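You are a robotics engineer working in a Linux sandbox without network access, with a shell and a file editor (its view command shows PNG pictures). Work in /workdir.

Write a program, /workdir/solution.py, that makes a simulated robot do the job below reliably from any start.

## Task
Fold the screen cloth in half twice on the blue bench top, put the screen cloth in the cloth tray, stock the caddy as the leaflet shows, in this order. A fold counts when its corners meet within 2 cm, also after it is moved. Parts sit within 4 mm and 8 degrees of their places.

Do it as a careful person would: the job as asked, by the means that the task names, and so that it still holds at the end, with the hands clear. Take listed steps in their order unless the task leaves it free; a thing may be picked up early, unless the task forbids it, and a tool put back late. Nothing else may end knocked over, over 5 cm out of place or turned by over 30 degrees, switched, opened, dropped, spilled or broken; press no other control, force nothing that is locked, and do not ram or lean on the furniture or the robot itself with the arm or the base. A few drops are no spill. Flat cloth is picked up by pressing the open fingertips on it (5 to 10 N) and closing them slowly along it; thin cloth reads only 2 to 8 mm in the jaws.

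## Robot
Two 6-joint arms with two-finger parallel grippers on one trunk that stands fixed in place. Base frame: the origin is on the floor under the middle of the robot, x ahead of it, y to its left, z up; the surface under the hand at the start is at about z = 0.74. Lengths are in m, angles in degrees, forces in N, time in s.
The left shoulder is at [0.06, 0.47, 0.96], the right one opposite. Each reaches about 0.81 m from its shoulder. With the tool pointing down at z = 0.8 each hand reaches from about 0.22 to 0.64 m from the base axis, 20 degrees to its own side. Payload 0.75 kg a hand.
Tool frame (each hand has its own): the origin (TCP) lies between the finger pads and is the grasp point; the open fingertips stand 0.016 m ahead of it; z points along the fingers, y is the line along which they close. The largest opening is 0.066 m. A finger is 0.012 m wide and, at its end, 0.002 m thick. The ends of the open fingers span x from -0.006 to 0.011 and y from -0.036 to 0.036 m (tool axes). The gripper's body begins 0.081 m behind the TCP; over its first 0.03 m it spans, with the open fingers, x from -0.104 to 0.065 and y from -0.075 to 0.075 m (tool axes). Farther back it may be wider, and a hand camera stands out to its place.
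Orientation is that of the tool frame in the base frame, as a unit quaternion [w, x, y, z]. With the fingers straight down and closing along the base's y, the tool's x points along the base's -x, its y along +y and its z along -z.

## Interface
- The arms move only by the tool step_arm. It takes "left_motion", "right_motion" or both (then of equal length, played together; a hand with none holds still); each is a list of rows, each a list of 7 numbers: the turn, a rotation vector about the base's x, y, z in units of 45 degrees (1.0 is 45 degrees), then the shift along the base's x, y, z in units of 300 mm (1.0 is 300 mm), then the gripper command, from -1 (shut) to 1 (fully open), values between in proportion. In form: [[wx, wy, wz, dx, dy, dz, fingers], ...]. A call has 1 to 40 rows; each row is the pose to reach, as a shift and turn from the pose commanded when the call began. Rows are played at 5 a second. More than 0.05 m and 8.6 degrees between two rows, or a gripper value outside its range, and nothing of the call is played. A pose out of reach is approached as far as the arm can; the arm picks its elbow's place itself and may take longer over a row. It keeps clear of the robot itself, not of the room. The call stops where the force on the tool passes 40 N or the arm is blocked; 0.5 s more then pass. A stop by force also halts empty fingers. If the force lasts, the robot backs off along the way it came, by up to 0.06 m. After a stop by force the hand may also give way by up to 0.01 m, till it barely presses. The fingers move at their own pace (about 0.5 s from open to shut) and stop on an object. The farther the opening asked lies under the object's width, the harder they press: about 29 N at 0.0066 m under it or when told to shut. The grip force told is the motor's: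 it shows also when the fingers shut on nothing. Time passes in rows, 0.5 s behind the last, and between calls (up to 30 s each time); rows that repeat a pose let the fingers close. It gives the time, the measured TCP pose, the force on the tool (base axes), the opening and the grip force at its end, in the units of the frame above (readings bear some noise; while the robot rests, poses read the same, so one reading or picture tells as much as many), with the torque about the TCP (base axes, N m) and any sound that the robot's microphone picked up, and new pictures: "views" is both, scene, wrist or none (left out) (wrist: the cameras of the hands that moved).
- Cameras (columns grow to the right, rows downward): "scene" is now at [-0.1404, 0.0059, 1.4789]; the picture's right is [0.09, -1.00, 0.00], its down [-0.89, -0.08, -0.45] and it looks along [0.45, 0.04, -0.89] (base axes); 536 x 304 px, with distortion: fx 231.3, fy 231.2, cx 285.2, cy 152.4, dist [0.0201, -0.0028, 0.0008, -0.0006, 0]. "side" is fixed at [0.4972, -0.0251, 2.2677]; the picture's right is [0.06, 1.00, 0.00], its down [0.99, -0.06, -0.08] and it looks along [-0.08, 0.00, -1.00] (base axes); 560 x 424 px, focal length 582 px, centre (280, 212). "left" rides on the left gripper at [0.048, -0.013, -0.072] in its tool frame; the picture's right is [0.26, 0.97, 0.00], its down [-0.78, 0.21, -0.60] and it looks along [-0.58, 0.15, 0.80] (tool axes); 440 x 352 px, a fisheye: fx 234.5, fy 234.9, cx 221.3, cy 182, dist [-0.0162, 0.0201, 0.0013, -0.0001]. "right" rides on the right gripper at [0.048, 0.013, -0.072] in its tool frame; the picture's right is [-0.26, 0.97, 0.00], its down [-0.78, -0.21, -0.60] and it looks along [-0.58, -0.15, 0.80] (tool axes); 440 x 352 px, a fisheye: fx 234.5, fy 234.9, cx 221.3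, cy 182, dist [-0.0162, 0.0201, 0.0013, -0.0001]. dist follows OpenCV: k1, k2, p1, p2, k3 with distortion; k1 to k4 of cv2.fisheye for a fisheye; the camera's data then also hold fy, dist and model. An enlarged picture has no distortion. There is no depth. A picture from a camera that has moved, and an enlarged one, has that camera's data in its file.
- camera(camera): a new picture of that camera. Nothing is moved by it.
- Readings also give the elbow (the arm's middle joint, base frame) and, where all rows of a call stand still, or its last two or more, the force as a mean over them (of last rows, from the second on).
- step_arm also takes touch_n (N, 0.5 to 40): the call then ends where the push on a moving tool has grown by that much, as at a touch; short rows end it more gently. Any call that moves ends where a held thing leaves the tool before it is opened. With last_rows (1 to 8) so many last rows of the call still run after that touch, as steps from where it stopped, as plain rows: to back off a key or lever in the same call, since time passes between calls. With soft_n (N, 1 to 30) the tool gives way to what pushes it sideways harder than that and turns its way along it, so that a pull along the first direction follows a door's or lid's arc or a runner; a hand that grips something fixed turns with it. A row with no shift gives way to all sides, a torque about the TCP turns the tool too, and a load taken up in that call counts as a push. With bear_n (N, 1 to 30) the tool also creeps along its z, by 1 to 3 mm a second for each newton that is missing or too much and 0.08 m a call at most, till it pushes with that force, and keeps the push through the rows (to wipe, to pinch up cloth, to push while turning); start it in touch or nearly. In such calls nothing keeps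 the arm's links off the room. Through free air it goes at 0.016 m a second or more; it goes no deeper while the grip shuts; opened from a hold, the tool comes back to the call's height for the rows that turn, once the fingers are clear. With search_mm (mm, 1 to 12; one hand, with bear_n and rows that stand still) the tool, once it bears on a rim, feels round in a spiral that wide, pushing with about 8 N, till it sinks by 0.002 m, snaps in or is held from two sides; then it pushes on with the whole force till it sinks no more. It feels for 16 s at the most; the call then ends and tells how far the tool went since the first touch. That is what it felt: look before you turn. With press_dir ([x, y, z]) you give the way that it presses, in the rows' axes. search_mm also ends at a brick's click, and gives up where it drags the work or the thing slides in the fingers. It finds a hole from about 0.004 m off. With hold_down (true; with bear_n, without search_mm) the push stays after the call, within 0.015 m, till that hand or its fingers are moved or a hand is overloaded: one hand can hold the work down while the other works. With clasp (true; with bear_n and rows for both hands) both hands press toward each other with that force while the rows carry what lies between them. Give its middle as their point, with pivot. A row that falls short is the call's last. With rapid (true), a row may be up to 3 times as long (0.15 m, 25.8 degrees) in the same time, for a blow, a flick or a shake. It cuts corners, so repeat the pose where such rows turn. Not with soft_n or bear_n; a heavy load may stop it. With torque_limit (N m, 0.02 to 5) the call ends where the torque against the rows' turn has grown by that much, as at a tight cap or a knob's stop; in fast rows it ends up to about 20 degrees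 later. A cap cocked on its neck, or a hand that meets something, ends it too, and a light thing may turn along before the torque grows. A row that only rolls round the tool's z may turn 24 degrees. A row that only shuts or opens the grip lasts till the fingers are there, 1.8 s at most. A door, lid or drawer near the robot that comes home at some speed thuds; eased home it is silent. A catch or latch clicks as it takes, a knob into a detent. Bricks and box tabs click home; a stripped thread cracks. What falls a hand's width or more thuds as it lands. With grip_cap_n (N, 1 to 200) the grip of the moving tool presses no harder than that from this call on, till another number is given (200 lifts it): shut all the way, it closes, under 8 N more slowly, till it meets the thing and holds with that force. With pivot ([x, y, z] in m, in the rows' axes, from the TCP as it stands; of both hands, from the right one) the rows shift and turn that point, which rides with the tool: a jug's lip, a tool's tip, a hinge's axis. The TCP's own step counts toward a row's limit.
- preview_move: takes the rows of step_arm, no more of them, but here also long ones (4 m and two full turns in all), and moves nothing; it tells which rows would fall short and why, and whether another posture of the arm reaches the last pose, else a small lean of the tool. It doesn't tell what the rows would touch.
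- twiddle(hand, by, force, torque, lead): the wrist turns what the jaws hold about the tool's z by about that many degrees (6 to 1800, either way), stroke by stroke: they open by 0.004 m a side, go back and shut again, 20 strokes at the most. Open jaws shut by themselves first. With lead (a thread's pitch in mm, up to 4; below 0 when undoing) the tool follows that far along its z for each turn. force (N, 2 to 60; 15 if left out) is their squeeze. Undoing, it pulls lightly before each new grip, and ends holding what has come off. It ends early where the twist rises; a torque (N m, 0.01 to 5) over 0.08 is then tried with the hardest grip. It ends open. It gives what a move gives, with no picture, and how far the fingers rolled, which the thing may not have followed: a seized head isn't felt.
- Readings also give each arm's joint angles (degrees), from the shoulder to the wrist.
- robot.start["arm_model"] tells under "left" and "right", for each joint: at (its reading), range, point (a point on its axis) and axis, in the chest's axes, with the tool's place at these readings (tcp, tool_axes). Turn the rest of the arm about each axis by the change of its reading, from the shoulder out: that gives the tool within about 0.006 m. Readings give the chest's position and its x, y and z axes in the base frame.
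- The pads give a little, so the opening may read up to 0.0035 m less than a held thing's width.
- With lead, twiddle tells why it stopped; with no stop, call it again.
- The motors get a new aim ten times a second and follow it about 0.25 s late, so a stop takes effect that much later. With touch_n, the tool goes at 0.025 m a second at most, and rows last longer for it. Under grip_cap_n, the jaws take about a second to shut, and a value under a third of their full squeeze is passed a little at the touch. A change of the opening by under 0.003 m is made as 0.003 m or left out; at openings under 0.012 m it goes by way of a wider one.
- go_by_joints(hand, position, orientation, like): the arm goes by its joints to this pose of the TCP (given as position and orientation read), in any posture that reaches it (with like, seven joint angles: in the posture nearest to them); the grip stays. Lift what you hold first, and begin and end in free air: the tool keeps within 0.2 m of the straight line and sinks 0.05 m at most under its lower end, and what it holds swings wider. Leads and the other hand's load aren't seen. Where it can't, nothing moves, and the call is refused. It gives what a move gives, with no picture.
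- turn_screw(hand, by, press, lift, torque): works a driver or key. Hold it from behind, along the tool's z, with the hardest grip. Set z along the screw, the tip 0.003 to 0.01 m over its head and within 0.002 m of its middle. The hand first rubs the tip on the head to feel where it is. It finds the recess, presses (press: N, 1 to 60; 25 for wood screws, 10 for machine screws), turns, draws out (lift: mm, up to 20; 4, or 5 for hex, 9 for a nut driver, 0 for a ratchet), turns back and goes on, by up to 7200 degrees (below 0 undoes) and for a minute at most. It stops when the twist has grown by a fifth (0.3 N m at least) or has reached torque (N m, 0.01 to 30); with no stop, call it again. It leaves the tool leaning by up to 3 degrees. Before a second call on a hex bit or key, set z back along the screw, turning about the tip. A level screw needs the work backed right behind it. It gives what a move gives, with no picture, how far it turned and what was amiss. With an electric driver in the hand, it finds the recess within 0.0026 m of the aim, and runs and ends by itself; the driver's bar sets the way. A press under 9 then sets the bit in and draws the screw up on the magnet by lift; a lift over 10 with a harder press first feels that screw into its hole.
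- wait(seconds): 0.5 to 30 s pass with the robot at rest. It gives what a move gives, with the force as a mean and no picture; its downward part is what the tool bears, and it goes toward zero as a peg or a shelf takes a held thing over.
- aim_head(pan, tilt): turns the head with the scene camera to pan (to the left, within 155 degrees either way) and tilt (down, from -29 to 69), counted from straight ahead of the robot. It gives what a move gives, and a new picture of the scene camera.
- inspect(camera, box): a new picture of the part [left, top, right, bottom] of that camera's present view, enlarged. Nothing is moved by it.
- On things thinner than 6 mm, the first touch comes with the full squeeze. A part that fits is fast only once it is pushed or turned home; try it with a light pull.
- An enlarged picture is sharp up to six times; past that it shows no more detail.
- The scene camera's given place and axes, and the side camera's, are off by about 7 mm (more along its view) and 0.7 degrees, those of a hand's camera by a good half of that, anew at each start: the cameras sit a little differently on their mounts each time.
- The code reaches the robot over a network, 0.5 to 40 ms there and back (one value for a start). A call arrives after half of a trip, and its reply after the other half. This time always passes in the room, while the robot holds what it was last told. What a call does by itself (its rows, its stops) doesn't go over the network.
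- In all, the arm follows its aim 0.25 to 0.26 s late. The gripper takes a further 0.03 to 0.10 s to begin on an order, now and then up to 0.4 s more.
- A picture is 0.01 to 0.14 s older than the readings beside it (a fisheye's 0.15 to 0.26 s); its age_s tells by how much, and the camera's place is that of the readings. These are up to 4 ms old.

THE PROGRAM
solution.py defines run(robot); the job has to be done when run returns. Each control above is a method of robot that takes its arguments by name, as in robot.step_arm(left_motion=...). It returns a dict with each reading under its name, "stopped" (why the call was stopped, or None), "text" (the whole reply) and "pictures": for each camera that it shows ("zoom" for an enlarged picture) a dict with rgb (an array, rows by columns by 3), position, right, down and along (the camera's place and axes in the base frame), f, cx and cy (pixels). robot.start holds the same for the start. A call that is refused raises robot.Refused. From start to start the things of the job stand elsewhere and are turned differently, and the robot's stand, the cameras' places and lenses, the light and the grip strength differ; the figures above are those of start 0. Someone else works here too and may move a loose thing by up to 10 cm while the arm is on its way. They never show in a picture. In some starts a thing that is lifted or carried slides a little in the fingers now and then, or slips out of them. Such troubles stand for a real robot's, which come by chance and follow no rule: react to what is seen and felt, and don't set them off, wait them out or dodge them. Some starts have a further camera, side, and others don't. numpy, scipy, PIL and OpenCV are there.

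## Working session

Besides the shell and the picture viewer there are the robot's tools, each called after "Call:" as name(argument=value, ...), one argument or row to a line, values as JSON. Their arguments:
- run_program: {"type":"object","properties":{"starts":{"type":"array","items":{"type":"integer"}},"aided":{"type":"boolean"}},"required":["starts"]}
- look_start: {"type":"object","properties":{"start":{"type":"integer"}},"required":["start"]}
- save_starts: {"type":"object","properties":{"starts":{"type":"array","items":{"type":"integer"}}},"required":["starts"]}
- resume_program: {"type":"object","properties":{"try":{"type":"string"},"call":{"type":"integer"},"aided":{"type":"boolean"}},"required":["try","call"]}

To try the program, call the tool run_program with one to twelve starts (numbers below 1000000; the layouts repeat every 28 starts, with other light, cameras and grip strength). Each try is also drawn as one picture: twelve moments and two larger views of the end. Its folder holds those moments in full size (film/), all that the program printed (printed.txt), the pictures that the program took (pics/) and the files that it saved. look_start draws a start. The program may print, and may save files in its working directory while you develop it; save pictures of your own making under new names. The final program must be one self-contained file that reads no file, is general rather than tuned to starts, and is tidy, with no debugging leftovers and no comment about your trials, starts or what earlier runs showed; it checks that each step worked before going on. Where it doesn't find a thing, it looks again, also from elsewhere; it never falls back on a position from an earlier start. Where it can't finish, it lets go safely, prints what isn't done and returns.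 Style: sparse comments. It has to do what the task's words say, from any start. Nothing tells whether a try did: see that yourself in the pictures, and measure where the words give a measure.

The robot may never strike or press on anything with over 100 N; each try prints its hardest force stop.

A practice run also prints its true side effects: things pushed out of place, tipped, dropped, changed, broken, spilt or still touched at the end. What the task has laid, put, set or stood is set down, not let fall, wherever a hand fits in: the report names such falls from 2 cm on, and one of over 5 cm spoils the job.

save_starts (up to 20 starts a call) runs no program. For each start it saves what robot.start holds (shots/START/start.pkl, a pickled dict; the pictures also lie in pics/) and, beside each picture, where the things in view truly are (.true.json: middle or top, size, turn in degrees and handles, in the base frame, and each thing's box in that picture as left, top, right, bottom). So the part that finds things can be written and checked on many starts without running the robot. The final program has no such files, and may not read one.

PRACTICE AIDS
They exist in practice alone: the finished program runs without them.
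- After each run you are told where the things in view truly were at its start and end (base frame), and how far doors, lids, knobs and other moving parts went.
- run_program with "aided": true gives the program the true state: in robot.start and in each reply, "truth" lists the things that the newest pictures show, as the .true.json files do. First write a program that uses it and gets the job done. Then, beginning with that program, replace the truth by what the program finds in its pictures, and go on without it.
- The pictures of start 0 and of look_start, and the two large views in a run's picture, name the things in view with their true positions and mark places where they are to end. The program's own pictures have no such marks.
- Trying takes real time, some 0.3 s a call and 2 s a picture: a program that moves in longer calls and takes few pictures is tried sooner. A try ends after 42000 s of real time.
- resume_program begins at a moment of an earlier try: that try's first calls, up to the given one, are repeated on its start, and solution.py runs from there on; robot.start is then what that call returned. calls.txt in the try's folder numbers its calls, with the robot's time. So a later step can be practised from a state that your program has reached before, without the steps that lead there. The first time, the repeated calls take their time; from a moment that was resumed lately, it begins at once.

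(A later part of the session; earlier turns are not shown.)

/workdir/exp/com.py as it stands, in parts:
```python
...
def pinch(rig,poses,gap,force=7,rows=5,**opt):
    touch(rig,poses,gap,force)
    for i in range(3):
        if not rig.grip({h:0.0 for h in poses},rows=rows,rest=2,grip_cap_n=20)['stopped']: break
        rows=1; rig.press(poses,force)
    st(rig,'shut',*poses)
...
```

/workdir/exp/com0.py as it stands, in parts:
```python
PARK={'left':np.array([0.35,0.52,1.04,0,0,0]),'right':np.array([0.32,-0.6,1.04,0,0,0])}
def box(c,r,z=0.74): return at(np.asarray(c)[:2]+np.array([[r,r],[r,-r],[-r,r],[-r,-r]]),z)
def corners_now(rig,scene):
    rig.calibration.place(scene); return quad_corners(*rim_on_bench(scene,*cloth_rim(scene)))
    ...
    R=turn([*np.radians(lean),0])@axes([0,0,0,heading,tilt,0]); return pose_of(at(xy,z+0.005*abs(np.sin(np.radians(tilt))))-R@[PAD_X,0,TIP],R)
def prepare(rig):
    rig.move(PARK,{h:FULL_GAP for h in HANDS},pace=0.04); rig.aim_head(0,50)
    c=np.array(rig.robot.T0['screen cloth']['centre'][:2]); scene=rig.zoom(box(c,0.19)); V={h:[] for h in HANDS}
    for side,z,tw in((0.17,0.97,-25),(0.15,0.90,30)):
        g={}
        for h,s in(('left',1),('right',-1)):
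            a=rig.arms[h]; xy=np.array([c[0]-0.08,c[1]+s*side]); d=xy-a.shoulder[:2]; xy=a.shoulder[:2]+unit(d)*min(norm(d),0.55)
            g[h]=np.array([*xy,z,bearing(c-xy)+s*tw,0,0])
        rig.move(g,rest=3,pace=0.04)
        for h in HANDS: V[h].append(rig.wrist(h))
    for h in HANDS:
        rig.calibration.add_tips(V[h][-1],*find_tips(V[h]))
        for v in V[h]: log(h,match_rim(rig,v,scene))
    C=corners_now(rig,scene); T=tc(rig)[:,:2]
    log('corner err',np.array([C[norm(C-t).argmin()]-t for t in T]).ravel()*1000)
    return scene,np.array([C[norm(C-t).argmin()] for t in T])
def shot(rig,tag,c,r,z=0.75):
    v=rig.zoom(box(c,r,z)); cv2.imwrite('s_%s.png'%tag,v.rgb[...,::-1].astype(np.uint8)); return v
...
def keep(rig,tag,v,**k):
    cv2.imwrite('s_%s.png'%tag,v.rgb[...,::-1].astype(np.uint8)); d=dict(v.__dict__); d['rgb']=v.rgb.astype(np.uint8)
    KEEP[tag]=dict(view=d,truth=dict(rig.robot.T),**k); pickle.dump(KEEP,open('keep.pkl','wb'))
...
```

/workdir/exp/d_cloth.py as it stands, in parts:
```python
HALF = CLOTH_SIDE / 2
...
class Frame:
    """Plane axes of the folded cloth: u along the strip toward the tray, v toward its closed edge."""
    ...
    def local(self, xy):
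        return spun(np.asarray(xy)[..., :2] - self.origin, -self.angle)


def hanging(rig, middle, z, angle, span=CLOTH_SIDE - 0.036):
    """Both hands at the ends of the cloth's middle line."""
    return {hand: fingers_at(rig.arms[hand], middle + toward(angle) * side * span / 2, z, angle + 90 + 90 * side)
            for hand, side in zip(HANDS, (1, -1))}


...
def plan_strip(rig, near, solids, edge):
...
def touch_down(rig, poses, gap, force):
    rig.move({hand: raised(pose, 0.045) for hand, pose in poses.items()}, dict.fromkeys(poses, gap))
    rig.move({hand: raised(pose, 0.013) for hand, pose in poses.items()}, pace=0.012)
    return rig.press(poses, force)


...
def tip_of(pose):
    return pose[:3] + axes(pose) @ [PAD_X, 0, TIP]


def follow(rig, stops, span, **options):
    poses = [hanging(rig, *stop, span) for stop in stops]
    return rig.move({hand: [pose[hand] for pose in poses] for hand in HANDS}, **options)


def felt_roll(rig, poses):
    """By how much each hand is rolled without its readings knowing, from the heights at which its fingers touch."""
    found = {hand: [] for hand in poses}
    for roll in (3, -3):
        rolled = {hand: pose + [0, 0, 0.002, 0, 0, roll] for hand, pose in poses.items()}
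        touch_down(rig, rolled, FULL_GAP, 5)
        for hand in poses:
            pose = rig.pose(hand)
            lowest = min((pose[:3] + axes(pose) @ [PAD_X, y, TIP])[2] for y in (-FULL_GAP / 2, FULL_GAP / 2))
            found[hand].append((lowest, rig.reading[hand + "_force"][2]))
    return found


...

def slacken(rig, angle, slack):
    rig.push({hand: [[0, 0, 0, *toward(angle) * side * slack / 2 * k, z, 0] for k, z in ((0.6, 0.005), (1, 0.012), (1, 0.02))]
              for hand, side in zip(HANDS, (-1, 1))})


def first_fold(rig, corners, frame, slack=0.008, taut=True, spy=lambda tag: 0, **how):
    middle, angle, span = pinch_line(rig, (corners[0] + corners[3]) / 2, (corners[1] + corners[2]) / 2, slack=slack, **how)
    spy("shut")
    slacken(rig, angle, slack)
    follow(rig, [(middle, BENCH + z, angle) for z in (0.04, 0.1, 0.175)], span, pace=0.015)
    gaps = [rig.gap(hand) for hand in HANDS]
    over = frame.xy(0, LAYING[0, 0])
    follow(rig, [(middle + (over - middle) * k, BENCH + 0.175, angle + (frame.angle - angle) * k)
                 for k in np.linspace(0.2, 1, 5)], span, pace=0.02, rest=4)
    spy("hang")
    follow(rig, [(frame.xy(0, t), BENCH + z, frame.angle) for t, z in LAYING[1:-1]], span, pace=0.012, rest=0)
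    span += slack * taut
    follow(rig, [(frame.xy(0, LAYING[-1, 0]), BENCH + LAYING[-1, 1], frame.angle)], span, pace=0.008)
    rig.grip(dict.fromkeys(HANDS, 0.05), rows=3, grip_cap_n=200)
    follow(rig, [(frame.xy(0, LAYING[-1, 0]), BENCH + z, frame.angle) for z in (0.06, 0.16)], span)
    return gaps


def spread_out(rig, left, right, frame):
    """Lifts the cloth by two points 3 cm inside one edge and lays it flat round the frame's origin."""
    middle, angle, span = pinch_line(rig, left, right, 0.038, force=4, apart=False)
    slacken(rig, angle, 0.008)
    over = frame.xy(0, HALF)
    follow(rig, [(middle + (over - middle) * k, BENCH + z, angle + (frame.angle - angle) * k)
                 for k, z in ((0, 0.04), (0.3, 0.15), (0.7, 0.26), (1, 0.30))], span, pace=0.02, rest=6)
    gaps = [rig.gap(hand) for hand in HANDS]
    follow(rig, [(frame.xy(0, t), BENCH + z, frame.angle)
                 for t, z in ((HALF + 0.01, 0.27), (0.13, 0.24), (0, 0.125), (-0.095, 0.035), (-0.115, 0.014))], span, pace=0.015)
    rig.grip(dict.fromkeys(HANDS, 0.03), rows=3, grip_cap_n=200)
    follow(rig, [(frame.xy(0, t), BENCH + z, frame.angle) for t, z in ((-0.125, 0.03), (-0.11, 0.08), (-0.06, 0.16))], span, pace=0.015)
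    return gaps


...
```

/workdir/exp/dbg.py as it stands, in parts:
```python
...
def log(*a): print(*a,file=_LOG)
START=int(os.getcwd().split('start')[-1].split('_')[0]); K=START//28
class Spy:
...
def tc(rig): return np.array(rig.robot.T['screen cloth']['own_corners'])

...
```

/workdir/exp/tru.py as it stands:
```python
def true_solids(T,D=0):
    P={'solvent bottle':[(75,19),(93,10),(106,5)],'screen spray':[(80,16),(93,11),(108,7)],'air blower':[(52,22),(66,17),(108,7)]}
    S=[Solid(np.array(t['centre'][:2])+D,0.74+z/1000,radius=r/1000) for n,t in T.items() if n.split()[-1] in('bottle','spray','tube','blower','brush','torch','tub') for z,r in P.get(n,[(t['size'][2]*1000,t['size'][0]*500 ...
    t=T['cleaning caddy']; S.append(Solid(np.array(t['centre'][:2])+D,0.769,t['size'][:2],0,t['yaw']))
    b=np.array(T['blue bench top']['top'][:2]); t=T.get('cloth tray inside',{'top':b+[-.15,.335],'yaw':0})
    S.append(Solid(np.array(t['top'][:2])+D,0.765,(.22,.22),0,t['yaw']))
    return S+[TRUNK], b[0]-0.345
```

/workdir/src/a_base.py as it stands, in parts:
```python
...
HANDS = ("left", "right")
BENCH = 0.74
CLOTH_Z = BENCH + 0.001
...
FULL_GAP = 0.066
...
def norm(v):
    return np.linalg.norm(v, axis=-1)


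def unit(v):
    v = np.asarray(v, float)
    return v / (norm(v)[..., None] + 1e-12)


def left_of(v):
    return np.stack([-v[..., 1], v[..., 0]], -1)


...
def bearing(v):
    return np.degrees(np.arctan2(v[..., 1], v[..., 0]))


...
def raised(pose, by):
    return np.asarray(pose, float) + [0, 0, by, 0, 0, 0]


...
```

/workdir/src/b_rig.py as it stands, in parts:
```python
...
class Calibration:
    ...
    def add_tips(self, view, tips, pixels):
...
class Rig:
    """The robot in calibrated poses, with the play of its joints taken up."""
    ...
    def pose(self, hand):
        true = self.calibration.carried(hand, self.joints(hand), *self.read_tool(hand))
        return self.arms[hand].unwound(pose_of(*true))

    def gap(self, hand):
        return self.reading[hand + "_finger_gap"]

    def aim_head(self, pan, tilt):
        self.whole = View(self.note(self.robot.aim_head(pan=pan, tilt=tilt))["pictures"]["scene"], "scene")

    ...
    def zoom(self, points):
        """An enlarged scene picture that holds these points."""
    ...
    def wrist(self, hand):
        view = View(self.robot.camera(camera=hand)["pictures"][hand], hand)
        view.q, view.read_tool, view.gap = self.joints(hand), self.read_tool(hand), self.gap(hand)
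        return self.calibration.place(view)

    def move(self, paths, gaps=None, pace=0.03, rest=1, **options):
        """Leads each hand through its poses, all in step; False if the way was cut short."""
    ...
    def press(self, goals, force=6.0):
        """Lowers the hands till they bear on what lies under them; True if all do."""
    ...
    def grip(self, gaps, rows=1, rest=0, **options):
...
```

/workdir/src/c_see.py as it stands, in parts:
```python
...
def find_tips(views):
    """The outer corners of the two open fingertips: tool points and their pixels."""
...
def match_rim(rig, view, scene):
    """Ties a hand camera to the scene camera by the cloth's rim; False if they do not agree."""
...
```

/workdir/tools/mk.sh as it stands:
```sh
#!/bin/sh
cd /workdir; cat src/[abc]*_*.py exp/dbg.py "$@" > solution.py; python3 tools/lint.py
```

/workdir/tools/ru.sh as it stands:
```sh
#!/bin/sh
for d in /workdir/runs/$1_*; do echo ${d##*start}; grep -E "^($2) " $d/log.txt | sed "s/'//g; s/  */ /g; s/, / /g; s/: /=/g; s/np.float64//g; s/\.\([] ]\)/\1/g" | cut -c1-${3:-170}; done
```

View /tmp/m.png

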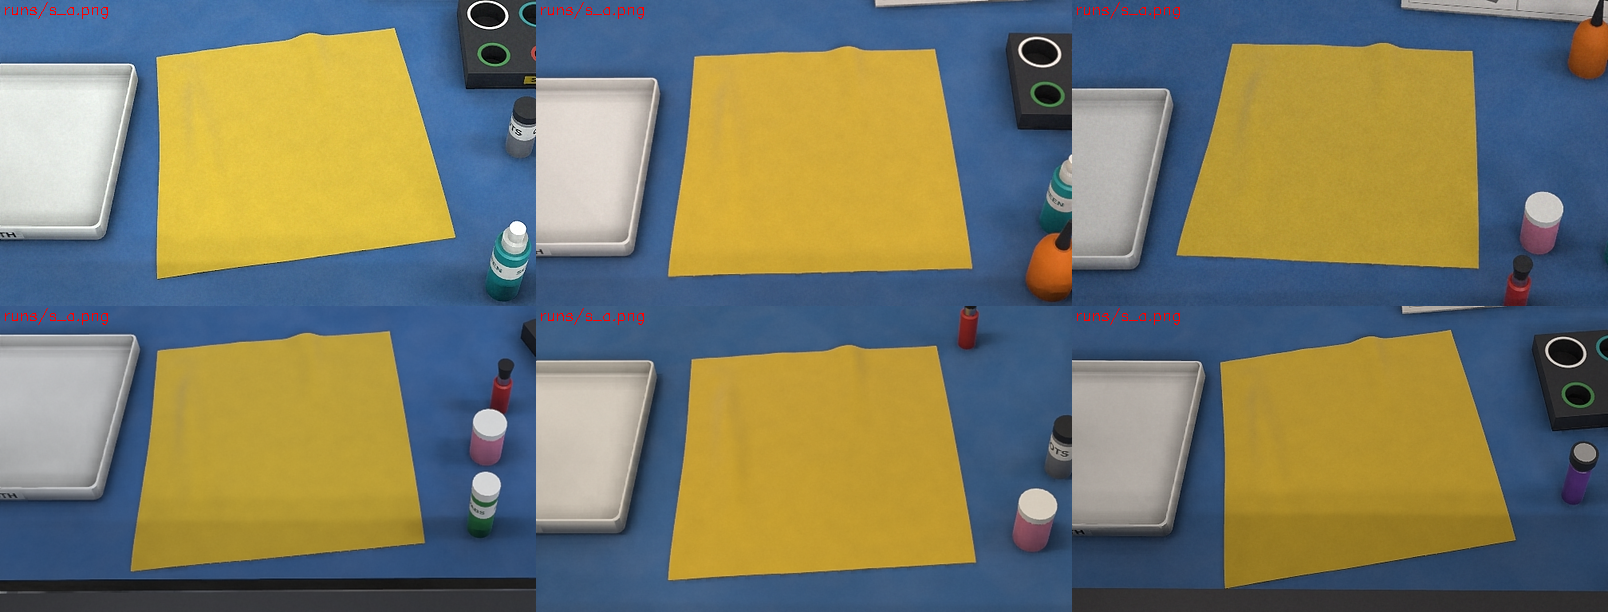

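```bash
cd /workdir
python3 - <<'E'
import re
s=open('exp/d_cloth.py').read()
a=s.index('def felt_roll'); b=s.index('def slacken')
s=s[:a]+'''def pinch(rig, poses, gap, force, spy=lambda tag: 0):
    """Presses the fingertips on the cloth and closes them, one hand after the other."""
    touch_down(rig, poses, gap, force)
    spy("touch")
    for hand in poses:
        for rows in (6, 1, 1):
            if not rig.grip({hand: 0.0}, rows=rows, rest=2, grip_cap_n=20)["stopped"]:
                break
            rig.press({hand: poses[hand]}, force - 3)


def pinch_line(rig, left, right, gap=0.04, force=7, slack=0.01, spy=lambda tag: 0):
    """Pinches the cloth 18 mm inside both points and lifts it a little; gives the middle, angle and span to carry it by."""
    middle, angle, span = (left + right) / 2, bearing(left - right), norm(left - right) - 0.036
    pinch(rig, hanging(rig, middle, CLOTH_Z, angle, span), gap, force, spy)
    spy("shut")
    span = norm(tip_of(rig.pose("left")) - tip_of(rig.pose("right"))) - slack
    slacken(rig, angle, slack)
    return middle, angle, span


'''+s[b:]
a=s.index('def first_fold'); b=s.index('    follow(rig, [(middle, BENCH + z, angle) for z in (0.04, 0.1, 0.175)]')
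s=s[:a]+'''def first_fold(rig, left, right, frame, slack=0.01, taut=True, spy=lambda tag: 0, **how):
    middle, angle, span = pinch_line(rig, left, right, slack=slack, spy=spy, **how)
    if min(map(rig.gap, HANDS)) < 0.001:
        return put_back(rig, middle, angle, span, 0.04)
'''+s[b:]
s=s.replace('''    middle, angle, span = pinch_line(rig, left, right, 0.038, force=4, apart=False)
    slacken(rig, angle, 0.008)
''','''    for gap, force in ((0.04, 5), (0.036, 7), (0.042, 5), (0.038, 8)):
        middle, angle, span = pinch_line(rig, left, right, gap, force)
        log("P", gap, force, [rig.gap(hand) for hand in HANDS])
        if all(0.001 < rig.gap(hand) < 0.0033 for hand in HANDS):
            break
        put_back(rig, middle, angle, span, gap)
    else:
        return None
''')
s=s.replace('def first_fold','''def put_back(rig, middle, angle, span, gap):
    follow(rig, [(middle, BENCH + 0.006, angle)], span, pace=0.008)
    rig.grip(dict.fromkeys(HANDS, gap), rows=4, grip_cap_n=200)
    follow(rig, [(middle, BENCH + 0.06, angle)], span)


def first_fold''')
s=s.replace('''    rig.move({hand: raised(pose, 0.045) for hand, pose in poses.items()}, dict.fromkeys(poses, gap))
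    rig.move({hand: raised(pose, 0.013) for hand, pose in poses.items()}, pace=0.012)
    return rig.press(poses, force)
''','''    aims = dict(poses)
    for _ in range(3):
        rig.move({hand: raised(pose, 0.045) for hand, pose in aims.items()}, dict.fromkeys(poses, gap))
        rig.move({hand: raised(pose, 0.011) for hand, pose in aims.items()}, pace=0.012)
        misses = {hand: (tip_of(pose) - tip_of(rig.pose(hand)))[:2] for hand, pose in poses.items()}
        log("  miss", *[1000 * m for m in misses.values()])
        if max(map(norm, misses.values())) < 0.0015:
            break
        aims = {hand: pose + np.r_[misses[hand], 0, 0, 0, 0] for hand, pose in aims.items()}
    return rig.press(poses, force)
''')
open('exp/d_cloth.py','w').write(s)

s=open('exp/com0.py').read()
a=s.index('def prepare'); b=s.index('def shot')
s=s[:a]+'''def prepare(rig):
    rig.move(PARK,{h:FULL_GAP for h in HANDS},pace=0.04); rig.aim_head(0,50)
    c=np.array(rig.robot.T0['screen cloth']['centre'][:2]); scene=rig.zoom(box(c,0.19)); keep(rig,'a',scene)
    for h,s in(('right',-1),('left',1)):
        a=rig.arms[h]; V=[]
        for i,(dx,dy,z,tw,tilt,roll) in enumerate(((-0.01,0.19,0.92,-10,0,0),(-0.12,0.16,0.99,-25,10,8),(-0.13,0.1,0.91,30,0,-8),(-0.19,-0.04,0.96,-15,12,0))):
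            xy=np.array([max(0.27,c[0]+dx),c[1]+s*dy]); d=xy-a.shoulder[:2]; xy=a.shoulder[:2]+unit(d)*min(norm(d),0.55)
            rig.move({h:np.array([*xy,z,bearing(c-xy)+s*tw,tilt,s*roll])},rest=3,pace=0.04); V.append(rig.wrist(h)); keep(rig,h+str(i),V[-1])
        rig.calibration.add_tips(V[-1],*find_tips(V))
        log(h,[match_rim(rig,v,scene) for v in V]); rig.move({h:[raised(rig.pose(h),0.06),PARK[h]]},pace=0.04)
    C=corners_now(rig,scene); T=tc(rig)[:,:2]
    log('corner err',np.array([C[norm(C-t).argmin()]-t for t in T]).ravel()*1000)
    return scene,np.array([C[norm(C-t).argmin()] for t in T])
'''+s[b:]
open('exp/com0.py','w').write(s)
E
cat > exp/e22.py <<'E'
def run(robot):
    rig=Rig(Spy(robot)); rng=np.random.default_rng(START); ch=lambda *a:a[rng.integers(len(a))]
    scene,C=prepare(rig); T0=tc(rig)[:,:2]
    follow(rig,[(C.mean(0),BENCH+0.16,bearing(C[0]+C[3]-C[1]-C[2]))],0.3,rest=3)
    for h in HANDS: v=rig.wrist(h); keep(rig,h+'h',v); log(h,match_rim(rig,v,scene))
    C=corners_now(rig,scene); C=np.array([C[norm(C-t).argmin()] for t in T0]); log('corner err',(C-T0).ravel()*1000)
    D=(C-T0).mean(0); S,edge=true_solids(rig.robot.T,D)
    f,m=plan_strip(rig,C.mean(0),S,edge); home=Frame([edge+0.165,C.mean(0)[1]+0.008],90); I=[0,1,2,3]
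    for n in range(5):
        how=dict(gap=ch(0.036,0.042),force=ch(6,9)); R={}; off=np.array([ch(-5,-2,1,4,7),ch(-4,-1,2,5,8)])*(n>0)+np.array([0,2])*(n==0)
        F=Frame(C.mean(0),bearing(C[0]+C[3]-C[1]-C[2]))
        def spy(tag):
            shot(rig,'%s%d'%(tag,n),f.origin,0.22); Q=tc(rig)[I]; L=F.local(Q[:,:2]+D)
            if tag=='touch':
                R['r']=[round(1000*(L[k,1]-0.149-F.local(tip_of(rig.pose(h)))[1])) for h,k in zip(HANDS,(0,1))]
                R['drag']=np.round(1000*(F.local(C)-L)[:2,1]).astype(int).tolist()
                if n==0:
                    for h in HANDS: keep(rig,h+'t',rig.wrist(h))
            if tag=='hang': R[tag]=np.round(1000*(Q[[0,1],2]-Q[[3,2],2])).astype(int).tolist()
        g=first_fold(rig,(C[0]+C[3])/2-F.v*off[0]/1000,(C[1]+C[2])/2-F.v*off[1]/1000,f,spy=spy,**how)
        keep(rig,'c%d'%n,rig.zoom(box(f.origin,0.17)),D=D,f=(f.origin,f.angle),I=I); Q=tc(rig)[I][:,:2]+D; L=f.local(Q)
        log('R',str(dict(n=n,**how,off=off.tolist(),**R,e=np.round(1000*np.r_[L[3]-L[0],L[2]-L[1]]).astype(int).tolist() if g else 'miss')).replace('np.float64',''))
        if n==4: break
        if g:
            w=left_of(unit(Q[3]-Q[2]))*0.03; g=spread_out(rig,Q[3]+w,Q[2]+w,home); shot(rig,'s%d'%n,home.origin,0.2)
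        Q=tc(rig)[:,:2]+D; I=[int(norm(Q-c).argmin()) for c in home.xy(np.array([1,-1,-1,1])*HALF,np.array([1,1,-1,-1])*HALF)]; C=Q[I]
        sides=norm(C-np.roll(C,1,0))*1000; log('U',g,sides.round(),(home.local(C.mean(0))*1000).round(),rig.robot.T['screen cloth']['lies_open'])
        w=-left_of(unit(C[0]-C[1]))*0.298; C=np.array([C[0],C[1],C[1]+w,C[0]+w])
        if len(set(I))<4 or sides[1]<290 or sides.min()<190: break
E
tools/mk.sh exp/d_cloth.py exp/tru.py exp/com0.py exp/e22.py
```

```text
(no output)
```

Call:
run_program(
  starts=[29,31,37,47,54,55,38,43],
  aided=true,
)

```text
start 29: the program ran to its end; ended at 382 s after 209 calls; force stops 0; side effects: none; picture: runs/029_start29/film.png
truly, at the start (base frame, m): screen cloth middle [0.454, 0.068, 0.741], its own corners [[0.282, 0.191, 0.741], [0.33, -0.103, 0.741], [0.624, -0.05, 0.742], [0.576, 0.234, 0.741]], 100% lying open; blue bench top top [0.585, 0.025, 0.74], turned -90.0 degrees; cloth tray inside top [0.435, 0.36, 0.744], turned -90.0 degrees; cleaning caddy middle [0.59, -0.249, 0.754], turned -90.0 degrees; solvent bottle middle [0.393, -0.485, 0.793], turned -72.0 degrees; screen spray middle [0.276, -0.143, 0.794], turned -8.0 degrees; finger cot tube middle [0.443, -0.179, 0.775], turned 6.0 degrees; air blower middle [0.414, -0.249, 0.794], turned -133.0 degrees; swab tube middle [0.472, -0.348, 0.783], turned 159.0 degrees; lens brush middle [0.32, -0.318, 0.78], turned 58.0 degrees; inspection torch middle [0.305, -0.407, 0.782], turned 4.0 degrees; sticker tub middle [0.323, -0.252, 0.769], turned -159.0 degrees; cloth tray middle [0.435, 0.36, 0.752], turned -90.0 degrees; leaflet middle [0.777, -0.223, 0.873], turned -90.0 degrees
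truly, at the end (base frame, m): screen cloth middle [0.379, 0.063, 0.743], its own corners [[0.477, 0.186, 0.741], [0.373, -0.073, 0.741], [0.404, -0.101, 0.741], [0.491, 0.183, 0.741]], 51% lying open; cloth tray inside top [0.435, 0.36, 0.744], turned -90.0 degrees; cleaning caddy middle [0.59, -0.249, 0.754], turned -90.0 degrees; solvent bottle middle [0.393, -0.485, 0.793], turned -72.0 degrees; screen spray middle [0.276, -0.143, 0.794], turned -8.0 degrees; finger cot tube middle [0.443, -0.179, 0.775], turned 6.0 degrees; air blower middle [0.414, -0.249, 0.794], turned -133.0 degrees; swab tube middle [0.472, -0.348, 0.783], turned 159.0 degrees; lens brush middle [0.32, -0.318, 0.78], turned 58.0 degrees; inspection torch middle [0.305, -0.407, 0.782], turned 4.0 degrees; sticker tub middle [0.323, -0.252, 0.769], turned -159.0 degrees; cloth tray middle [0.435, 0.36, 0.752], turned -90.0 degrees

start 31: the program ran to its end; ended at 398 s after 215 calls; force stops 0; side effects: none; picture: runs/029_start31/film.png
truly, at the start (base frame, m): screen cloth middle [0.457, 0.018, 0.741], its own corners [[0.303, 0.163, 0.741], [0.311, -0.135, 0.741], [0.61, -0.122, 0.742], [0.6, 0.167, 0.741]], 100% lying open; blue bench top top [0.585, -0.025, 0.74], turned -90.0 degrees; cloth tray inside top [0.435, 0.31, 0.744], turned -90.0 degrees; cleaning caddy middle [0.546, -0.325, 0.754], turned -91.0 degrees; solvent bottle middle [0.39, -0.497, 0.793], turned -140.0 degrees; screen spray middle [0.364, -0.224, 0.794], turned -172.0 degrees; finger cot tube middle [0.261, -0.328, 0.775], turned -76.0 degrees; air blower middle [0.297, -0.207, 0.794], turned 120.0 degrees; swab tube middle [0.43, -0.283, 0.783], turned -7.0 degrees; lens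 brush middle [0.446, -0.42, 0.78], turned -14.0 degrees; inspection torch middle [0.323, -0.293, 0.782], turned -31.0 degrees; sticker tub middle [0.348, -0.408, 0.769], turned 25.0 degrees; cloth tray middle [0.435, 0.31, 0.752], turned -90.0 degrees
truly, at the end (base frame, m): screen cloth middle [0.359, 0.021, 0.744], its own corners [[0.448, 0.141, 0.741], [0.359, -0.092, 0.741], [0.368, -0.135, 0.741], [0.449, 0.138, 0.741]], 45% lying open; blue bench top top [0.585, -0.025, 0.74], turned -90.0 degrees; cloth tray inside top [0.435, 0.31, 0.744], turned -90.0 degrees; cleaning caddy middle [0.546, -0.325, 0.754], turned -91.0 degrees; solvent bottle middle [0.39, -0.497, 0.793], turned -140.0 degrees; screen spray middle [0.364, -0.224, 0.794], turned -172.0 degrees; finger cot tube middle [0.261, -0.328, 0.775], turned -76.0 degrees; air blower middle [0.297, -0.207, 0.794], turned 120.0 degrees; swab tube middle [0.43, -0.283, 0.783], turned -7.0 degrees; lens brush middle [0.446, -0.42, 0.78], turned -14.0 degrees; inspection torch middle [0.323, -0.293, 0.782], turned -31.0 degrees; sticker tub middle [0.348, -0.408, 0.769], turned 25.0 degrees; cloth tray middle [0.435, 0.31, 0.752], turned -90.0 degrees; pack of surface wipes middle [0.855, 0.175, 0.766], turned -93.0 degrees

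start 37: the program ran to its end; ended at 337 s after 172 calls; force stops 0; side effects: none; picture: runs/029_start37/film.png
truly, at the start (base frame, m): screen cloth middle [0.484, 0.059, 0.741], its own corners [[0.342, 0.216, 0.741], [0.327, -0.082, 0.741], [0.625, -0.092, 0.742], [0.638, 0.196, 0.741]], 100% lying open; blue bench top top [0.585, 0.025, 0.74], turned -90.0 degrees; cloth tray inside top [0.435, 0.36, 0.744], turned -90.0 degrees; cleaning caddy middle [0.507, -0.409, 0.754], turned -89.0 degrees; solvent bottle middle [0.352, -0.357, 0.793], turned -1.0 degrees; screen spray middle [0.339, -0.222, 0.794], turned 50.0 degrees; finger cot tube middle [0.291, -0.343, 0.775], turned -10.0 degrees; air blower middle [0.602, -0.226, 0.794], turned 103.0 degrees; swab tube middle [0.274, -0.485, 0.783], turned -42.0 degrees; lens brush middle [0.284, -0.113, 0.78], turned 97.0 degrees; inspection torch middle [0.351, -0.512, 0.782], turned 6.0 degrees; sticker tub middle [0.36, -0.142, 0.769], turned -89.0 degrees; leaflet middle [0.771, -0.227, 0.873], turned -97.0 degrees
truly, at the end (base frame, m): screen cloth middle [0.453, 0.082, 0.749], its own corners [[0.512, 0.218, 0.745], [0.408, 0.059, 0.741], [0.529, -0.076, 0.741], [0.533, 0.212, 0.741]], 47% lying open; blue bench top top [0.585, 0.025, 0.74], turned -90.0 degrees; cloth tray inside top [0.435, 0.36, 0.744], turned -90.0 degrees; cleaning caddy middle [0.507, -0.409, 0.754], turned -89.0 degrees; solvent bottle middle [0.352, -0.357, 0.793], turned -1.0 degrees; screen spray middle [0.339, -0.222, 0.794], turned 50.0 degrees; finger cot tube middle [0.291, -0.343, 0.775], turned -10.0 degrees; air blower middle [0.602, -0.226, 0.794], turned 103.0 degrees; swab tube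 middle [0.274, -0.485, 0.783], turned -42.0 degrees; lens brush middle [0.284, -0.113, 0.78], turned 97.0 degrees; inspection torch middle [0.351, -0.512, 0.782], turned 6.0 degrees; sticker tub middle [0.36, -0.142, 0.769], turned -89.0 degrees; cloth tray middle [0.435, 0.36, 0.752], turned -90.0 degrees; leaflet middle [0.771, -0.227, 0.873], turned -97.0 degrees; pack of surface wipes middle [0.855, 0.225, 0.766], turned -93.0 degrees

start 47: the program ran to its end; ended at 342 s after 178 calls; force stops 0; side effects: none; picture: runs/029_start47/film.png
truly, at the start (base frame, m): screen cloth middle [0.407, 0.12, 0.741], its own corners [[0.243, 0.253, 0.741], [0.273, -0.043, 0.741], [0.57, -0.008, 0.742], [0.539, 0.279, 0.741]], 100% lying open; blue bench top top [0.585, 0.075, 0.74], turned -90.0 degrees; cloth tray inside top [0.435, 0.41, 0.744], turned -90.0 degrees; cleaning caddy middle [0.554, -0.308, 0.754], turned -65.0 degrees; solvent bottle middle [0.398, -0.307, 0.793], turned 50.0 degrees; screen spray middle [0.264, -0.337, 0.794], turned -171.0 degrees; finger cot tube middle [0.329, -0.388, 0.775], turned 166.0 degrees; air blower middle [0.293, -0.264, 0.794], turned 148.0 degrees; swab tube middle [0.291, -0.1, 0.783], turned -156.0 degrees; lens brush middle [0.447, -0.135, 0.78], turned -152.0 degrees; inspection torch middle [0.368, -0.442, 0.782], turned 43.0 degrees; sticker tub middle [0.385, -0.114, 0.769], turned -142.0 degrees; cloth tray middle [0.435, 0.41, 0.752], turned -90.0 degrees
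truly, at the end (base frame, m): screen cloth middle [0.39, 0.1, 0.746], its own corners [[0.511, 0.21, 0.741], [0.387, -0.058, 0.741], [0.409, -0.05, 0.745], [0.458, 0.237, 0.741]], 46% lying open; cloth tray inside top [0.435, 0.41, 0.744], turned -90.0 degrees; cleaning caddy middle [0.554, -0.308, 0.754], turned -65.0 degrees; solvent bottle middle [0.398, -0.307, 0.793], turned 50.0 degrees; screen spray middle [0.264, -0.337, 0.794], turned -171.0 degrees; finger cot tube middle [0.329, -0.388, 0.775], turned 166.0 degrees; air blower middle [0.293, -0.264, 0.794], turned 148.0 degrees; swab tube middle [0.291, -0.1, 0.783], turned -156.0 degrees; lens brush middle [0.447, -0.135, 0.78], turned -152.0 degrees; inspection torch middle [0.368, -0.442, 0.782], turned 43.0 degrees; sticker tub middle [0.385, -0.114, 0.769], turned -142.0 degrees; cloth tray middle [0.435, 0.41, 0.752], turned -90.0 degrees

start 54: the program ran to its end; ended at 387 s after 219 calls; force stops 0; side effects: none; picture: runs/029_start54/film.png
truly, at the start (base frame, m): screen cloth middle [0.482, 0.06, 0.741], its own corners [[0.323, 0.198, 0.741], [0.343, -0.098, 0.741], [0.64, -0.073, 0.742], [0.619, 0.214, 0.741]], 100% lying open; blue bench top top [0.635, 0.025, 0.74], turned -90.0 degrees; cloth tray inside top [0.485, 0.36, 0.744], turned -90.0 degrees; cleaning caddy middle [0.604, -0.38, 0.754], turned 75.0 degrees; solvent bottle middle [0.412, -0.305, 0.793], turned 83.0 degrees; screen spray middle [0.472, -0.381, 0.794], turned 127.0 degrees; finger cot tube middle [0.458, -0.194, 0.775], turned 31.0 degrees; air blower middle [0.422, -0.475, 0.794], turned -167.0 degrees; swab tube middle [0.301, -0.421, 0.783], turned -62.0 degrees; lens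 brush middle [0.645, -0.109, 0.78], turned 153.0 degrees; inspection torch middle [0.476, -0.254, 0.782], turned -149.0 degrees; sticker tub middle [0.372, -0.154, 0.769], turned 71.0 degrees; cloth tray middle [0.485, 0.36, 0.752], turned -90.0 degrees
truly, at the end (base frame, m): screen cloth middle [0.367, 0.054, 0.744], its own corners [[0.459, 0.183, 0.741], [0.373, -0.098, 0.741], [0.361, -0.102, 0.746], [0.431, 0.159, 0.761]], 48% lying open; blue bench top top [0.635, 0.025, 0.74], turned -90.0 degrees; cloth tray inside top [0.485, 0.36, 0.744], turned -90.0 degrees; cleaning caddy middle [0.604, -0.38, 0.754], turned 75.0 degrees; solvent bottle middle [0.412, -0.305, 0.793], turned 83.0 degrees; screen spray middle [0.472, -0.381, 0.794], turned 127.0 degrees; finger cot tube middle [0.458, -0.194, 0.775], turned 31.0 degrees; air blower middle [0.422, -0.475, 0.794], turned -167.0 degrees; swab tube middle [0.301, -0.421, 0.783], turned -62.0 degrees; lens brush middle [0.645, -0.109, 0.78], turned 153.0 degrees; inspection torch middle [0.476, -0.254, 0.782], turned -149.0 degrees; sticker tub middle [0.372, -0.154, 0.769], turned 71.0 degrees; cloth tray middle [0.485, 0.36, 0.752], turned -90.0 degrees

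start 55: the program ran to its end; ended at 379 s after 209 calls; force stops 0; side effects: none; picture: runs/029_start55/film.png
truly, at the start (base frame, m): screen cloth middle [0.394, 0.067, 0.741], its own corners [[0.219, 0.186, 0.741], [0.274, -0.107, 0.741], [0.567, -0.047, 0.742], [0.512, 0.236, 0.741]], 100% lying open; blue bench top top [0.535, 0.025, 0.74], turned -90.0 degrees; cloth tray inside top [0.385, 0.36, 0.744], turned -90.0 degrees; cleaning caddy middle [0.486, -0.272, 0.754], turned -84.0 degrees; solvent bottle middle [0.353, -0.366, 0.793], turned -72.0 degrees; screen spray middle [0.224, -0.494, 0.794], turned -83.0 degrees; finger cot tube middle [0.303, -0.444, 0.775], turned 75.0 degrees; air blower middle [0.4, -0.517, 0.794], turned 96.0 degrees; swab tube middle [0.355, -0.255, 0.783], turned -151.0 degrees; lens brush middle [0.351, -0.315, 0.78], turned 90.0 degrees; inspection torch middle [0.328, -0.171, 0.782], turned 86.0 degrees; sticker tub middle [0.22, -0.246, 0.769], turned -54.0 degrees; leaflet middle [0.713, -0.184, 0.873], turned -84.0 degrees; cloth tray middle [0.385, 0.36, 0.752], turned -90.0 degrees
truly, at the end (base frame, m): screen cloth middle [0.375, 0.06, 0.742], its own corners [[0.476, 0.191, 0.742], [0.401, -0.097, 0.741], [0.402, -0.105, 0.744], [0.485, 0.18, 0.741]], 52% lying open; blue bench top top [0.535, 0.025, 0.74], turned -90.0 degrees; cloth tray inside top [0.385, 0.36, 0.744], turned -90.0 degrees; cleaning caddy middle [0.486, -0.272, 0.754], turned -84.0 degrees; solvent bottle middle [0.353, -0.366, 0.793], turned -72.0 degrees; screen spray middle [0.224, -0.494, 0.794], turned -83.0 degrees; finger cot tube middle [0.303, -0.444, 0.775], turned 75.0 degrees; air blower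 middle [0.4, -0.517, 0.794], turned 96.0 degrees; swab tube middle [0.355, -0.255, 0.783], turned -151.0 degrees; lens brush middle [0.351, -0.315, 0.78], turned 90.0 degrees; inspection torch middle [0.328, -0.171, 0.782], turned 86.0 degrees; sticker tub middle [0.22, -0.246, 0.769], turned -54.0 degrees; cloth tray middle [0.385, 0.36, 0.752], turned -90.0 degrees

start 38: the program ran to its end; ended at 425 s after 209 calls; force stops 0; side effects: none; picture: runs/029_start38/film.png
truly, at the start (base frame, m): screen cloth middle [0.427, 0.119, 0.741], its own corners [[0.254, 0.241, 0.741], [0.304, -0.053, 0.741], [0.598, 0.002, 0.742], [0.547, 0.286, 0.741]], 100% lying open; blue bench top top [0.585, 0.075, 0.74], turned -90.0 degrees; cloth tray inside top [0.435, 0.41, 0.744], turned -90.0 degrees; cleaning caddy middle [0.546, -0.3, 0.754], turned 111.0 degrees; solvent bottle middle [0.306, -0.212, 0.793], turned 126.0 degrees; screen spray middle [0.442, -0.128, 0.794], turned 157.0 degrees; finger cot tube middle [0.386, -0.201, 0.775], turned 99.0 degrees; air blower middle [0.305, -0.397, 0.794], turned 1.0 degrees; swab tube middle [0.361, -0.3, 0.783], turned -80.0 degrees; lens brush middle [0.324, -0.114, 0.78], turned -101.0 degrees; inspection torch middle [0.319, -0.469, 0.782], turned -78.0 degrees; sticker tub middle [0.269, -0.044, 0.769], turned -130.0 degrees
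truly, at the end (base frame, m): screen cloth middle [0.382, 0.105, 0.743], its own corners [[0.499, 0.227, 0.741], [0.398, -0.036, 0.741], [0.387, -0.058, 0.744], [0.479, 0.224, 0.744]], 51% lying open; blue bench top top [0.585, 0.075, 0.74], turned -90.0 degrees; cloth tray inside top [0.435, 0.41, 0.744], turned -90.0 degrees; cleaning caddy middle [0.546, -0.3, 0.754], turned 111.0 degrees; solvent bottle middle [0.306, -0.212, 0.793], turned 126.0 degrees; screen spray middle [0.442, -0.128, 0.794], turned 157.0 degrees; finger cot tube middle [0.386, -0.201, 0.775], turned 99.0 degrees; air blower middle [0.305, -0.397, 0.794], turned 1.0 degrees; swab tube middle [0.361, -0.3, 0.783], turned -80.0 degrees; lens brush middle [0.324, -0.114, 0.78], turned -101.0 degrees; inspection torch middle [0.319, -0.469, 0.782], turned -78.0 degrees; sticker tub middle [0.269, -0.044, 0.769], turned -130.0 degrees; cloth tray middle [0.435, 0.41, 0.752], turned -90.0 degrees

start 43: the program ran to its end; ended at 383 s after 203 calls; force stops 0; side effects: none; picture: runs/029_start43/film.png
truly, at the start (base frame, m): screen cloth middle [0.467, 0.057, 0.741], its own corners [[0.309, 0.198, 0.741], [0.325, -0.099, 0.741], [0.623, -0.078, 0.742], [0.606, 0.21, 0.741]], 100% lying open; blue bench top top [0.585, 0.025, 0.74], turned -90.0 degrees; cloth tray inside top [0.435, 0.36, 0.744], turned -90.0 degrees; cleaning caddy middle [0.585, -0.282, 0.754], turned -89.0 degrees; solvent bottle middle [0.546, -0.467, 0.793], turned 120.0 degrees; screen spray middle [0.347, -0.14, 0.794], turned -118.0 degrees; finger cot tube middle [0.433, -0.196, 0.775], turned -109.0 degrees; air blower middle [0.339, -0.456, 0.794], turned -77.0 degrees;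 swab tube middle [0.383, -0.323, 0.783], turned 75.0 degrees; lens brush middle [0.282, -0.281, 0.78], turned -89.0 degrees; inspection torch middle [0.331, -0.317, 0.782], turned 164.0 degrees; sticker tub middle [0.282, -0.205, 0.769], turned 43.0 degrees
truly, at the end (base frame, m): screen cloth middle [0.362, 0.075, 0.742], its own corners [[0.467, 0.203, 0.741], [0.388, -0.082, 0.741], [0.389, -0.089, 0.742], [0.47, 0.198, 0.741]], 52% lying open; blue bench top top [0.585, 0.025, 0.74], turned -90.0 degrees; cloth tray inside top [0.435, 0.36, 0.744], turned -90.0 degrees; cleaning caddy middle [0.585, -0.282, 0.754], turned -89.0 degrees; solvent bottle middle [0.546, -0.467, 0.793], turned 120.0 degrees; screen spray middle [0.347, -0.14, 0.794], turned -118.0 degrees; finger cot tube middle [0.433, -0.196, 0.775], turned -109.0 degrees; air blower middle [0.339, -0.456, 0.794], turned -77.0 degrees; swab tube middle [0.383, -0.323, 0.783], turned 75.0 degrees; lens brush middle [0.282, -0.281, 0.78], turned -89.0 degrees; inspection torch middle [0.331, -0.317, 0.782], turned 164.0 degrees; sticker tub middle [0.282, -0.205, 0.769], turned 43.0 degrees; cloth tray middle [0.435, 0.36, 0.752], turned -90.0 degrees
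```

```bash
cd /workdir; tools/ru.sh 029 'R|U|P' 130; grep -h -E 'corner err|^(left|right)' runs/029_*/log.txt | tr '\n' ' ' | sed 's/  */ /g; s/True/T/g; s/\.\([0-9]\)[0-9]*/.\1/g'
```

```text
29
R {n=0 gap=0.042 force=6 off=[0 2] r=[-1 -4] drag=[-1 2] hang=[-3 -2] e=[-5 -6 -3 -1]}
P 0.04 5 [0.0023 0.0023]
U [0.0023 0.0023] [244 296 263 293] [-2 16] 0.9
R {n=1 gap=0.036 force=9 off=[4 -1] r=[2 -4] drag=[0 2] hang=[-7 22] e=[7 -7 5 -24]}
P 0.04 5 [0.0023 0.0023]
U [0.0023 0.0023] [242 294 249 293] [-3 18] 0.9
R {n=2 gap=0.042 force=6 off=[7 -4] r=[2 -5] drag=[3 1] hang=[-2 -3] e=[-1 -4 -3 -2]}
P 0.04 5 [0.0023 0.0023]
U [0.0023 0.0023] [257 294 252 296] [-5 15] 0.92
R {n=3 gap=0.036 force=6 off=[-5 -1] r=[-7 -6] drag=[0 1] hang=[0 -1] e=[-7 -27 -7 -3]}
P 0.04 5 [0.0023 0.0023]
U [0.0023 0.0023] [242 296 248 294] [-9 4] 0.86
R {n=4 gap=0.042 force=6 off=[-5 -1] r=[-6 -7] drag=[0 0] hang=[-8 23] e=[1 -14 -18 -38]}
31
R {n=0 gap=0.042 force=9 off=[0 2] r=[-3 -4] drag=[0 1] hang=[-3 1] e=[-5 -2 0 -7]}
P 0.04 5 [0.0024 0.0024]
U [0.0024 0.0024] [257 298 259 288] [ 2 14] 0.9
R {n=1 gap=0.042 force=9 off=[-5 2] r=[-6 0] drag=[0 1] hang=[-3 -3] e=[-6 -7 -6 -2]}
P 0.04 5 [0.0024 0.0024]
U [0.0024 0.0024] [260 295 258 296] [-0 13] 0.87
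R {n=2 gap=0.036 force=9 off=[4 -4] r=[2 -8] drag=[2 2] hang=[-3 21] e=[2 -9 2 -20]}
P 0.04 5 [0.0024 0.0024]
U [0.0024 0.0024] [256 292 247 295] [-2 15] 0.88
R {n=3 gap=0.036 force=6 off=[4 -4] r=[2 -6] drag=[0 0] hang=[-3 0] e=[0 -6 -2 -11]}
P 0.04 5 [0.0024 0.004]
P 0.036 7 [0.0024 0.0035]
P 0.042 5 [0.0103 0.0029]
P 0.038 8 [0.004 0.0101]
U None [ 0 249 44 287] [-13 1] 0.45
37
R {n=0 gap=0.036 force=9 off=[0 2] r=[-3 -1] drag=[-1 1] hang=[15 -2] e=[-15 -29 -14 -3]}
P 0.04 5 [0.0025 0.0025]
U [0.0024 0.0025] [210 297 254 290] [ 3 17] 0.89
R {n=1 gap=0.036 force=6 off=[7 5] r=[3 3] drag=[1 0] hang=[-5 3] e=[-2 -1 -1 -4]}
P 0.04 5 [0.0025 0.0025]
U [0.0025 0.0025] [244 297 260 291] [-1 18] 0.89
R {n=2 gap=0.036 force=6 off=[7 2] r=[5 -2] drag=[1 0] hang=[-4 -1] e=[1 -3 -1 -8]}
P 0.04 5 [0.0025 0.0025]
U [0.0025 0.0025] [256 295 263 294] [-2 14] 0.88
R {n=3 gap=0.042 force=9 off=[-2 -4] r=[-5 -5] drag=[0 0] hang=[8 -2] e=[-7 -17 -10 -7]}
P 0.04 5 [0.0025 0.0025]
U [0.0025 0.0025] [198 0 181 288] [ -4 -62] 0.47
38
R {n=0 gap=0.036 force=6 off=[0 2] r=[3 2] drag=[0 2] hang=[0 -1] e=[-3 -2 0 -2]}
P 0.04 5 [0.0023 0.0023]
U [0.0023 0.0023] [266 293 269 289] [-4 10] 0.9
R {n=1 gap=0.036 force=9 off=[1 5] r=[0 4] drag=[2 0] hang=[-3 -3] e=[-4 -5 -3 -5]}
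P 0.04 5 [0.0023 0.0023]
U [0.0023 0.0023] [272 295 267 286] [-2 9] 0.88
R {n=2 gap=0.036 force=9 off=[-5 -4] r=[-4 -8] drag=[0 6] hang=[7 -2] e=[-11 -24 -11 -5]}
P 0.04 5 [0.0025 0.0023]
U [0.0025 0.0023] [227 296 264 292] [ 4 11] 0.89
R {n=3 gap=0.042 force=9 off=[4 2] r=[2 2] drag=[0 2] hang=[-5 1] e=[-2 -7 -4 -9]}
P 0.04 5 [0.0023 0.0023]
U [0.0023 0.0023] [267 291 256 290] [-5 8] 0.9
R {n=4 gap=0.042 force=6 off=[4 2] r=[7 2] drag=[0 2] hang=[-25 -12] e=[-9 18 -24 4]}
43
R {n=0 gap=0.042 force=9 off=[0 2] r=[0 -7] drag=[-1 4] hang=[-1 0] e=[-6 -6 -1 -7]}
P 0.04 5 [0.0024 0.0024]
U [0.0024 0.0024] [240 298 261 293] [-1 15] 0.89
R {n=1 gap=0.042 force=6 off=[-2 8] r=[0 4] drag=[0 3] hang=[-1 -13] e=[-16 -9 -17 12]}
P 0.04 5 [0.002 0.0024]
U [0.002 0.0024] [270 296 250 288] [8 2] 0.89
R {n=2 gap=0.036 force=9 off=[7 -1] r=[4 -2] drag=[0 0] hang=[-3 1] e=[-6 0 -3 -4]}
P 0.04 5 [0.0024 0.0024]
U [0.0024 0.0024] [242 296 257 292] [-1 16] 0.89
R {n=3 gap=0.042 force=9 off=[-2 -1] r=[-2 -4] drag=[0 1] hang=[-2 0] e=[-5 -7 -5 -4]}
P 0.04 5 [0.0024 0.0024]
U [0.0024 0.0024] [263 295 256 292] [-2 13] 0.91
R {n=4 gap=0.036 force=6 off=[4 2] r=[2 -7] drag=[0 5] hang=[0 -1] e=[-4 -4 -6 -3]}
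47
R {n=0 gap=0.036 force=9 off=[0 2] r=[0 -2] drag=[-1 3] hang=[-2 1] e=[-6 0 -1 -10]}
P 0.04 5 [0.0024 0.0024]
U [0.0024 0.0024] [273 298 258 276] [ 1 12] 0.91
R {n=1 gap=0.036 force=6 off=[-5 -4] r=[-9 -6] drag=[1 0] hang=[9 -3] e=[-17 -22 -16 6]}
P 0.04 5 [0.0041 0.0022]
P 0.036 7 [0.0024 0.0022]
U [0.0024 0.0022] [242 297 221 281] [-10 4] 0.8
R {n=2 gap=0.036 force=9 off=[-2 -1] r=[-3 -2] drag=[0 0] e=miss}
U None [220 297 225 287] [-4 0] 0.78
R {n=3 gap=0.042 force=6 off=[1 8] r=[0 9] drag=[-1 3] e=miss}
U None [202 298 225 289] [1 3] 0.77
R {n=4 gap=0.036 force=9 off=[1 -4] r=[0 -3] drag=[0 1] hang=[-77 13] e=[11 59 14 -19]}
54
R {n=0 gap=0.036 force=6 off=[0 2] r=[-3 2] drag=[0 1] hang=[-4 -1] e=[-6 -15 -5 -2]}
P 0.04 5 [0.0046 0.0023]
P 0.036 7 [0.005 0.0023]
P 0.042 5 [0.004 0.0026]
P 0.038 8 [0.0026 0.0026]
U [0.0026 0.0026] [231 294 239 264] [ 1 -20] 0.83
R {n=1 gap=0.042 force=6 off=[7 2] r=[3 0] drag=[0 0] hang=[-10 -2] e=[-8 12 2 -4]}
P 0.04 5 [0.0023 0.0023]
U [0.0023 0.0023] [252 296 259 244] [8 6] 0.88
R {n=2 gap=0.042 force=6 off=[4 2] r=[-2 -1] drag=[4 0] hang=[-8 -2] e=[-22 13 0 -1]}
P 0.04 5 [0.002 0.0026]
U [0.002 0.0026] [243 296 265 252] [ 7 -0] 0.84
R {n=3 gap=0.036 force=9 off=[-2 -4] r=[1 -7] drag=[1 1] e=miss}
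U None [235 296 238 253] [ 4 -7] 0.8
R {n=4 gap=0.042 force=9 off=[7 8] r=[10 12] drag=[0 1] hang=[-40 -43] e=[-31 21 -7 11]}
55
R {n=0 gap=0.042 force=9 off=[0 2] r=[-2 0] drag=[-1 0] hang=[-2 -1] e=[-3 -5 -1 -7]}
P 0.04 5 [0.0022 0.0025]
U [0.0025 0.0025] [274 296 276 288] [ 1 10] 0.91
R {n=1 gap=0.036 force=6 off=[4 -1] r=[1 -5] drag=[0 0] hang=[-5 26] e=[2 -4 -1 -22]}
P 0.04 5 [0.0025 0.0025]
U [0.0025 0.0025] [265 295 257 292] [ 1 13] 0.89
R {n=2 gap=0.042 force=6 off=[-2 5] r=[-4 2] drag=[1 0] hang=[-1 -1] e=[-4 -6 -4 -10]}
P 0.04 5 [0.0025 0.0025]
U [0.0025 0.0025] [265 295 260 291] [-1 12] 0.89
R {n=3 gap=0.042 force=9 off=[-5 8] r=[-3 6] drag=[0 0] hang=[-1 -5] e=[-7 -8 -7 -5]}
P 0.04 5 [0.0025 0.0025]
U [0.0025 0.0025] [255 294 262 292] [-1 16] 0.89
R {n=4 gap=0.042 force=6 off=[4 2] r=[4 2] drag=[0 0] hang=[-1 -2] e=[-8 -12 -7 -3]}
right [T, T, T, T] left [T, T, T, T] corner err [2.3 4.1 2.0 3.9 1.0 3.3 1.0 3.3] left T right T corner err [2.3 4.4 2.1 4.0 1.2 3.5 1.1 3.7] right [T, T, T, T] left [T, T, T, T] corner err [-1.4 -3.0 -0.5 -3.2 -0.9 -2.7 -2.0 -3.7] left T right T corner err [-1.6 -2.8 -0.8 -2.9 -1.7 -2.4 -2.3 -3.6 ] right [T, T, T, T] left [T, T, T, T] corner err [-1.8 2.8 -2.7 2.9 -4.1 2.8 -3.3 2.1] left T right T corner err [-1.6 2.8 -2.4 2.7 -3.6 2.7 -2.9 2.1] right [T, T, T, T] left [T, T, T, T] corner err [ 5.3 -5.6 4.7 -5.0 3.5 -5.7 4.8 -6.7] left T right T corner err [ 5.3 -5.5 4.9 -5.1 3.7 -5.6 4.9 -6.5] right [T, T, T, T] left [T, T, T, T] corner err [ 2.5 -4.0 0.2 -3.8 0.2 -6.4 1.7 -7.2] left T right T corner err [ 2.1 -3.9 -0.1 -3.5 -0.6 -5.9 0.9 -7.0] right [T, T, T, T] left [T, T, T, T] corner err [ 2.2 0.6 1.7 1.1 0.2 0.5 1.0 -0.7] left T right T corner err [ 2.2 0.6 1.7 1.1 0.2 0.6 0.9 -0.6] right [T, T, T, T] left [T, T, T, T] corner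 err [2.8 1.3 2.7 0.7 3.5 0.6 3.5 0.8 ] left T right T corner err [2.8 1.4 2.5 0.9 3.1 0.7 3.4 0.8 ] right [T, T, T, T] left [T, T, T, T] corner err [-0.9 1.5 -1.7 1.3 -3.3 0.9 -2.5 0.7] left T right T corner err [-0.8 1.5 -1.5 1.4 -3.1 1.0 -2.4 0.8] 
```

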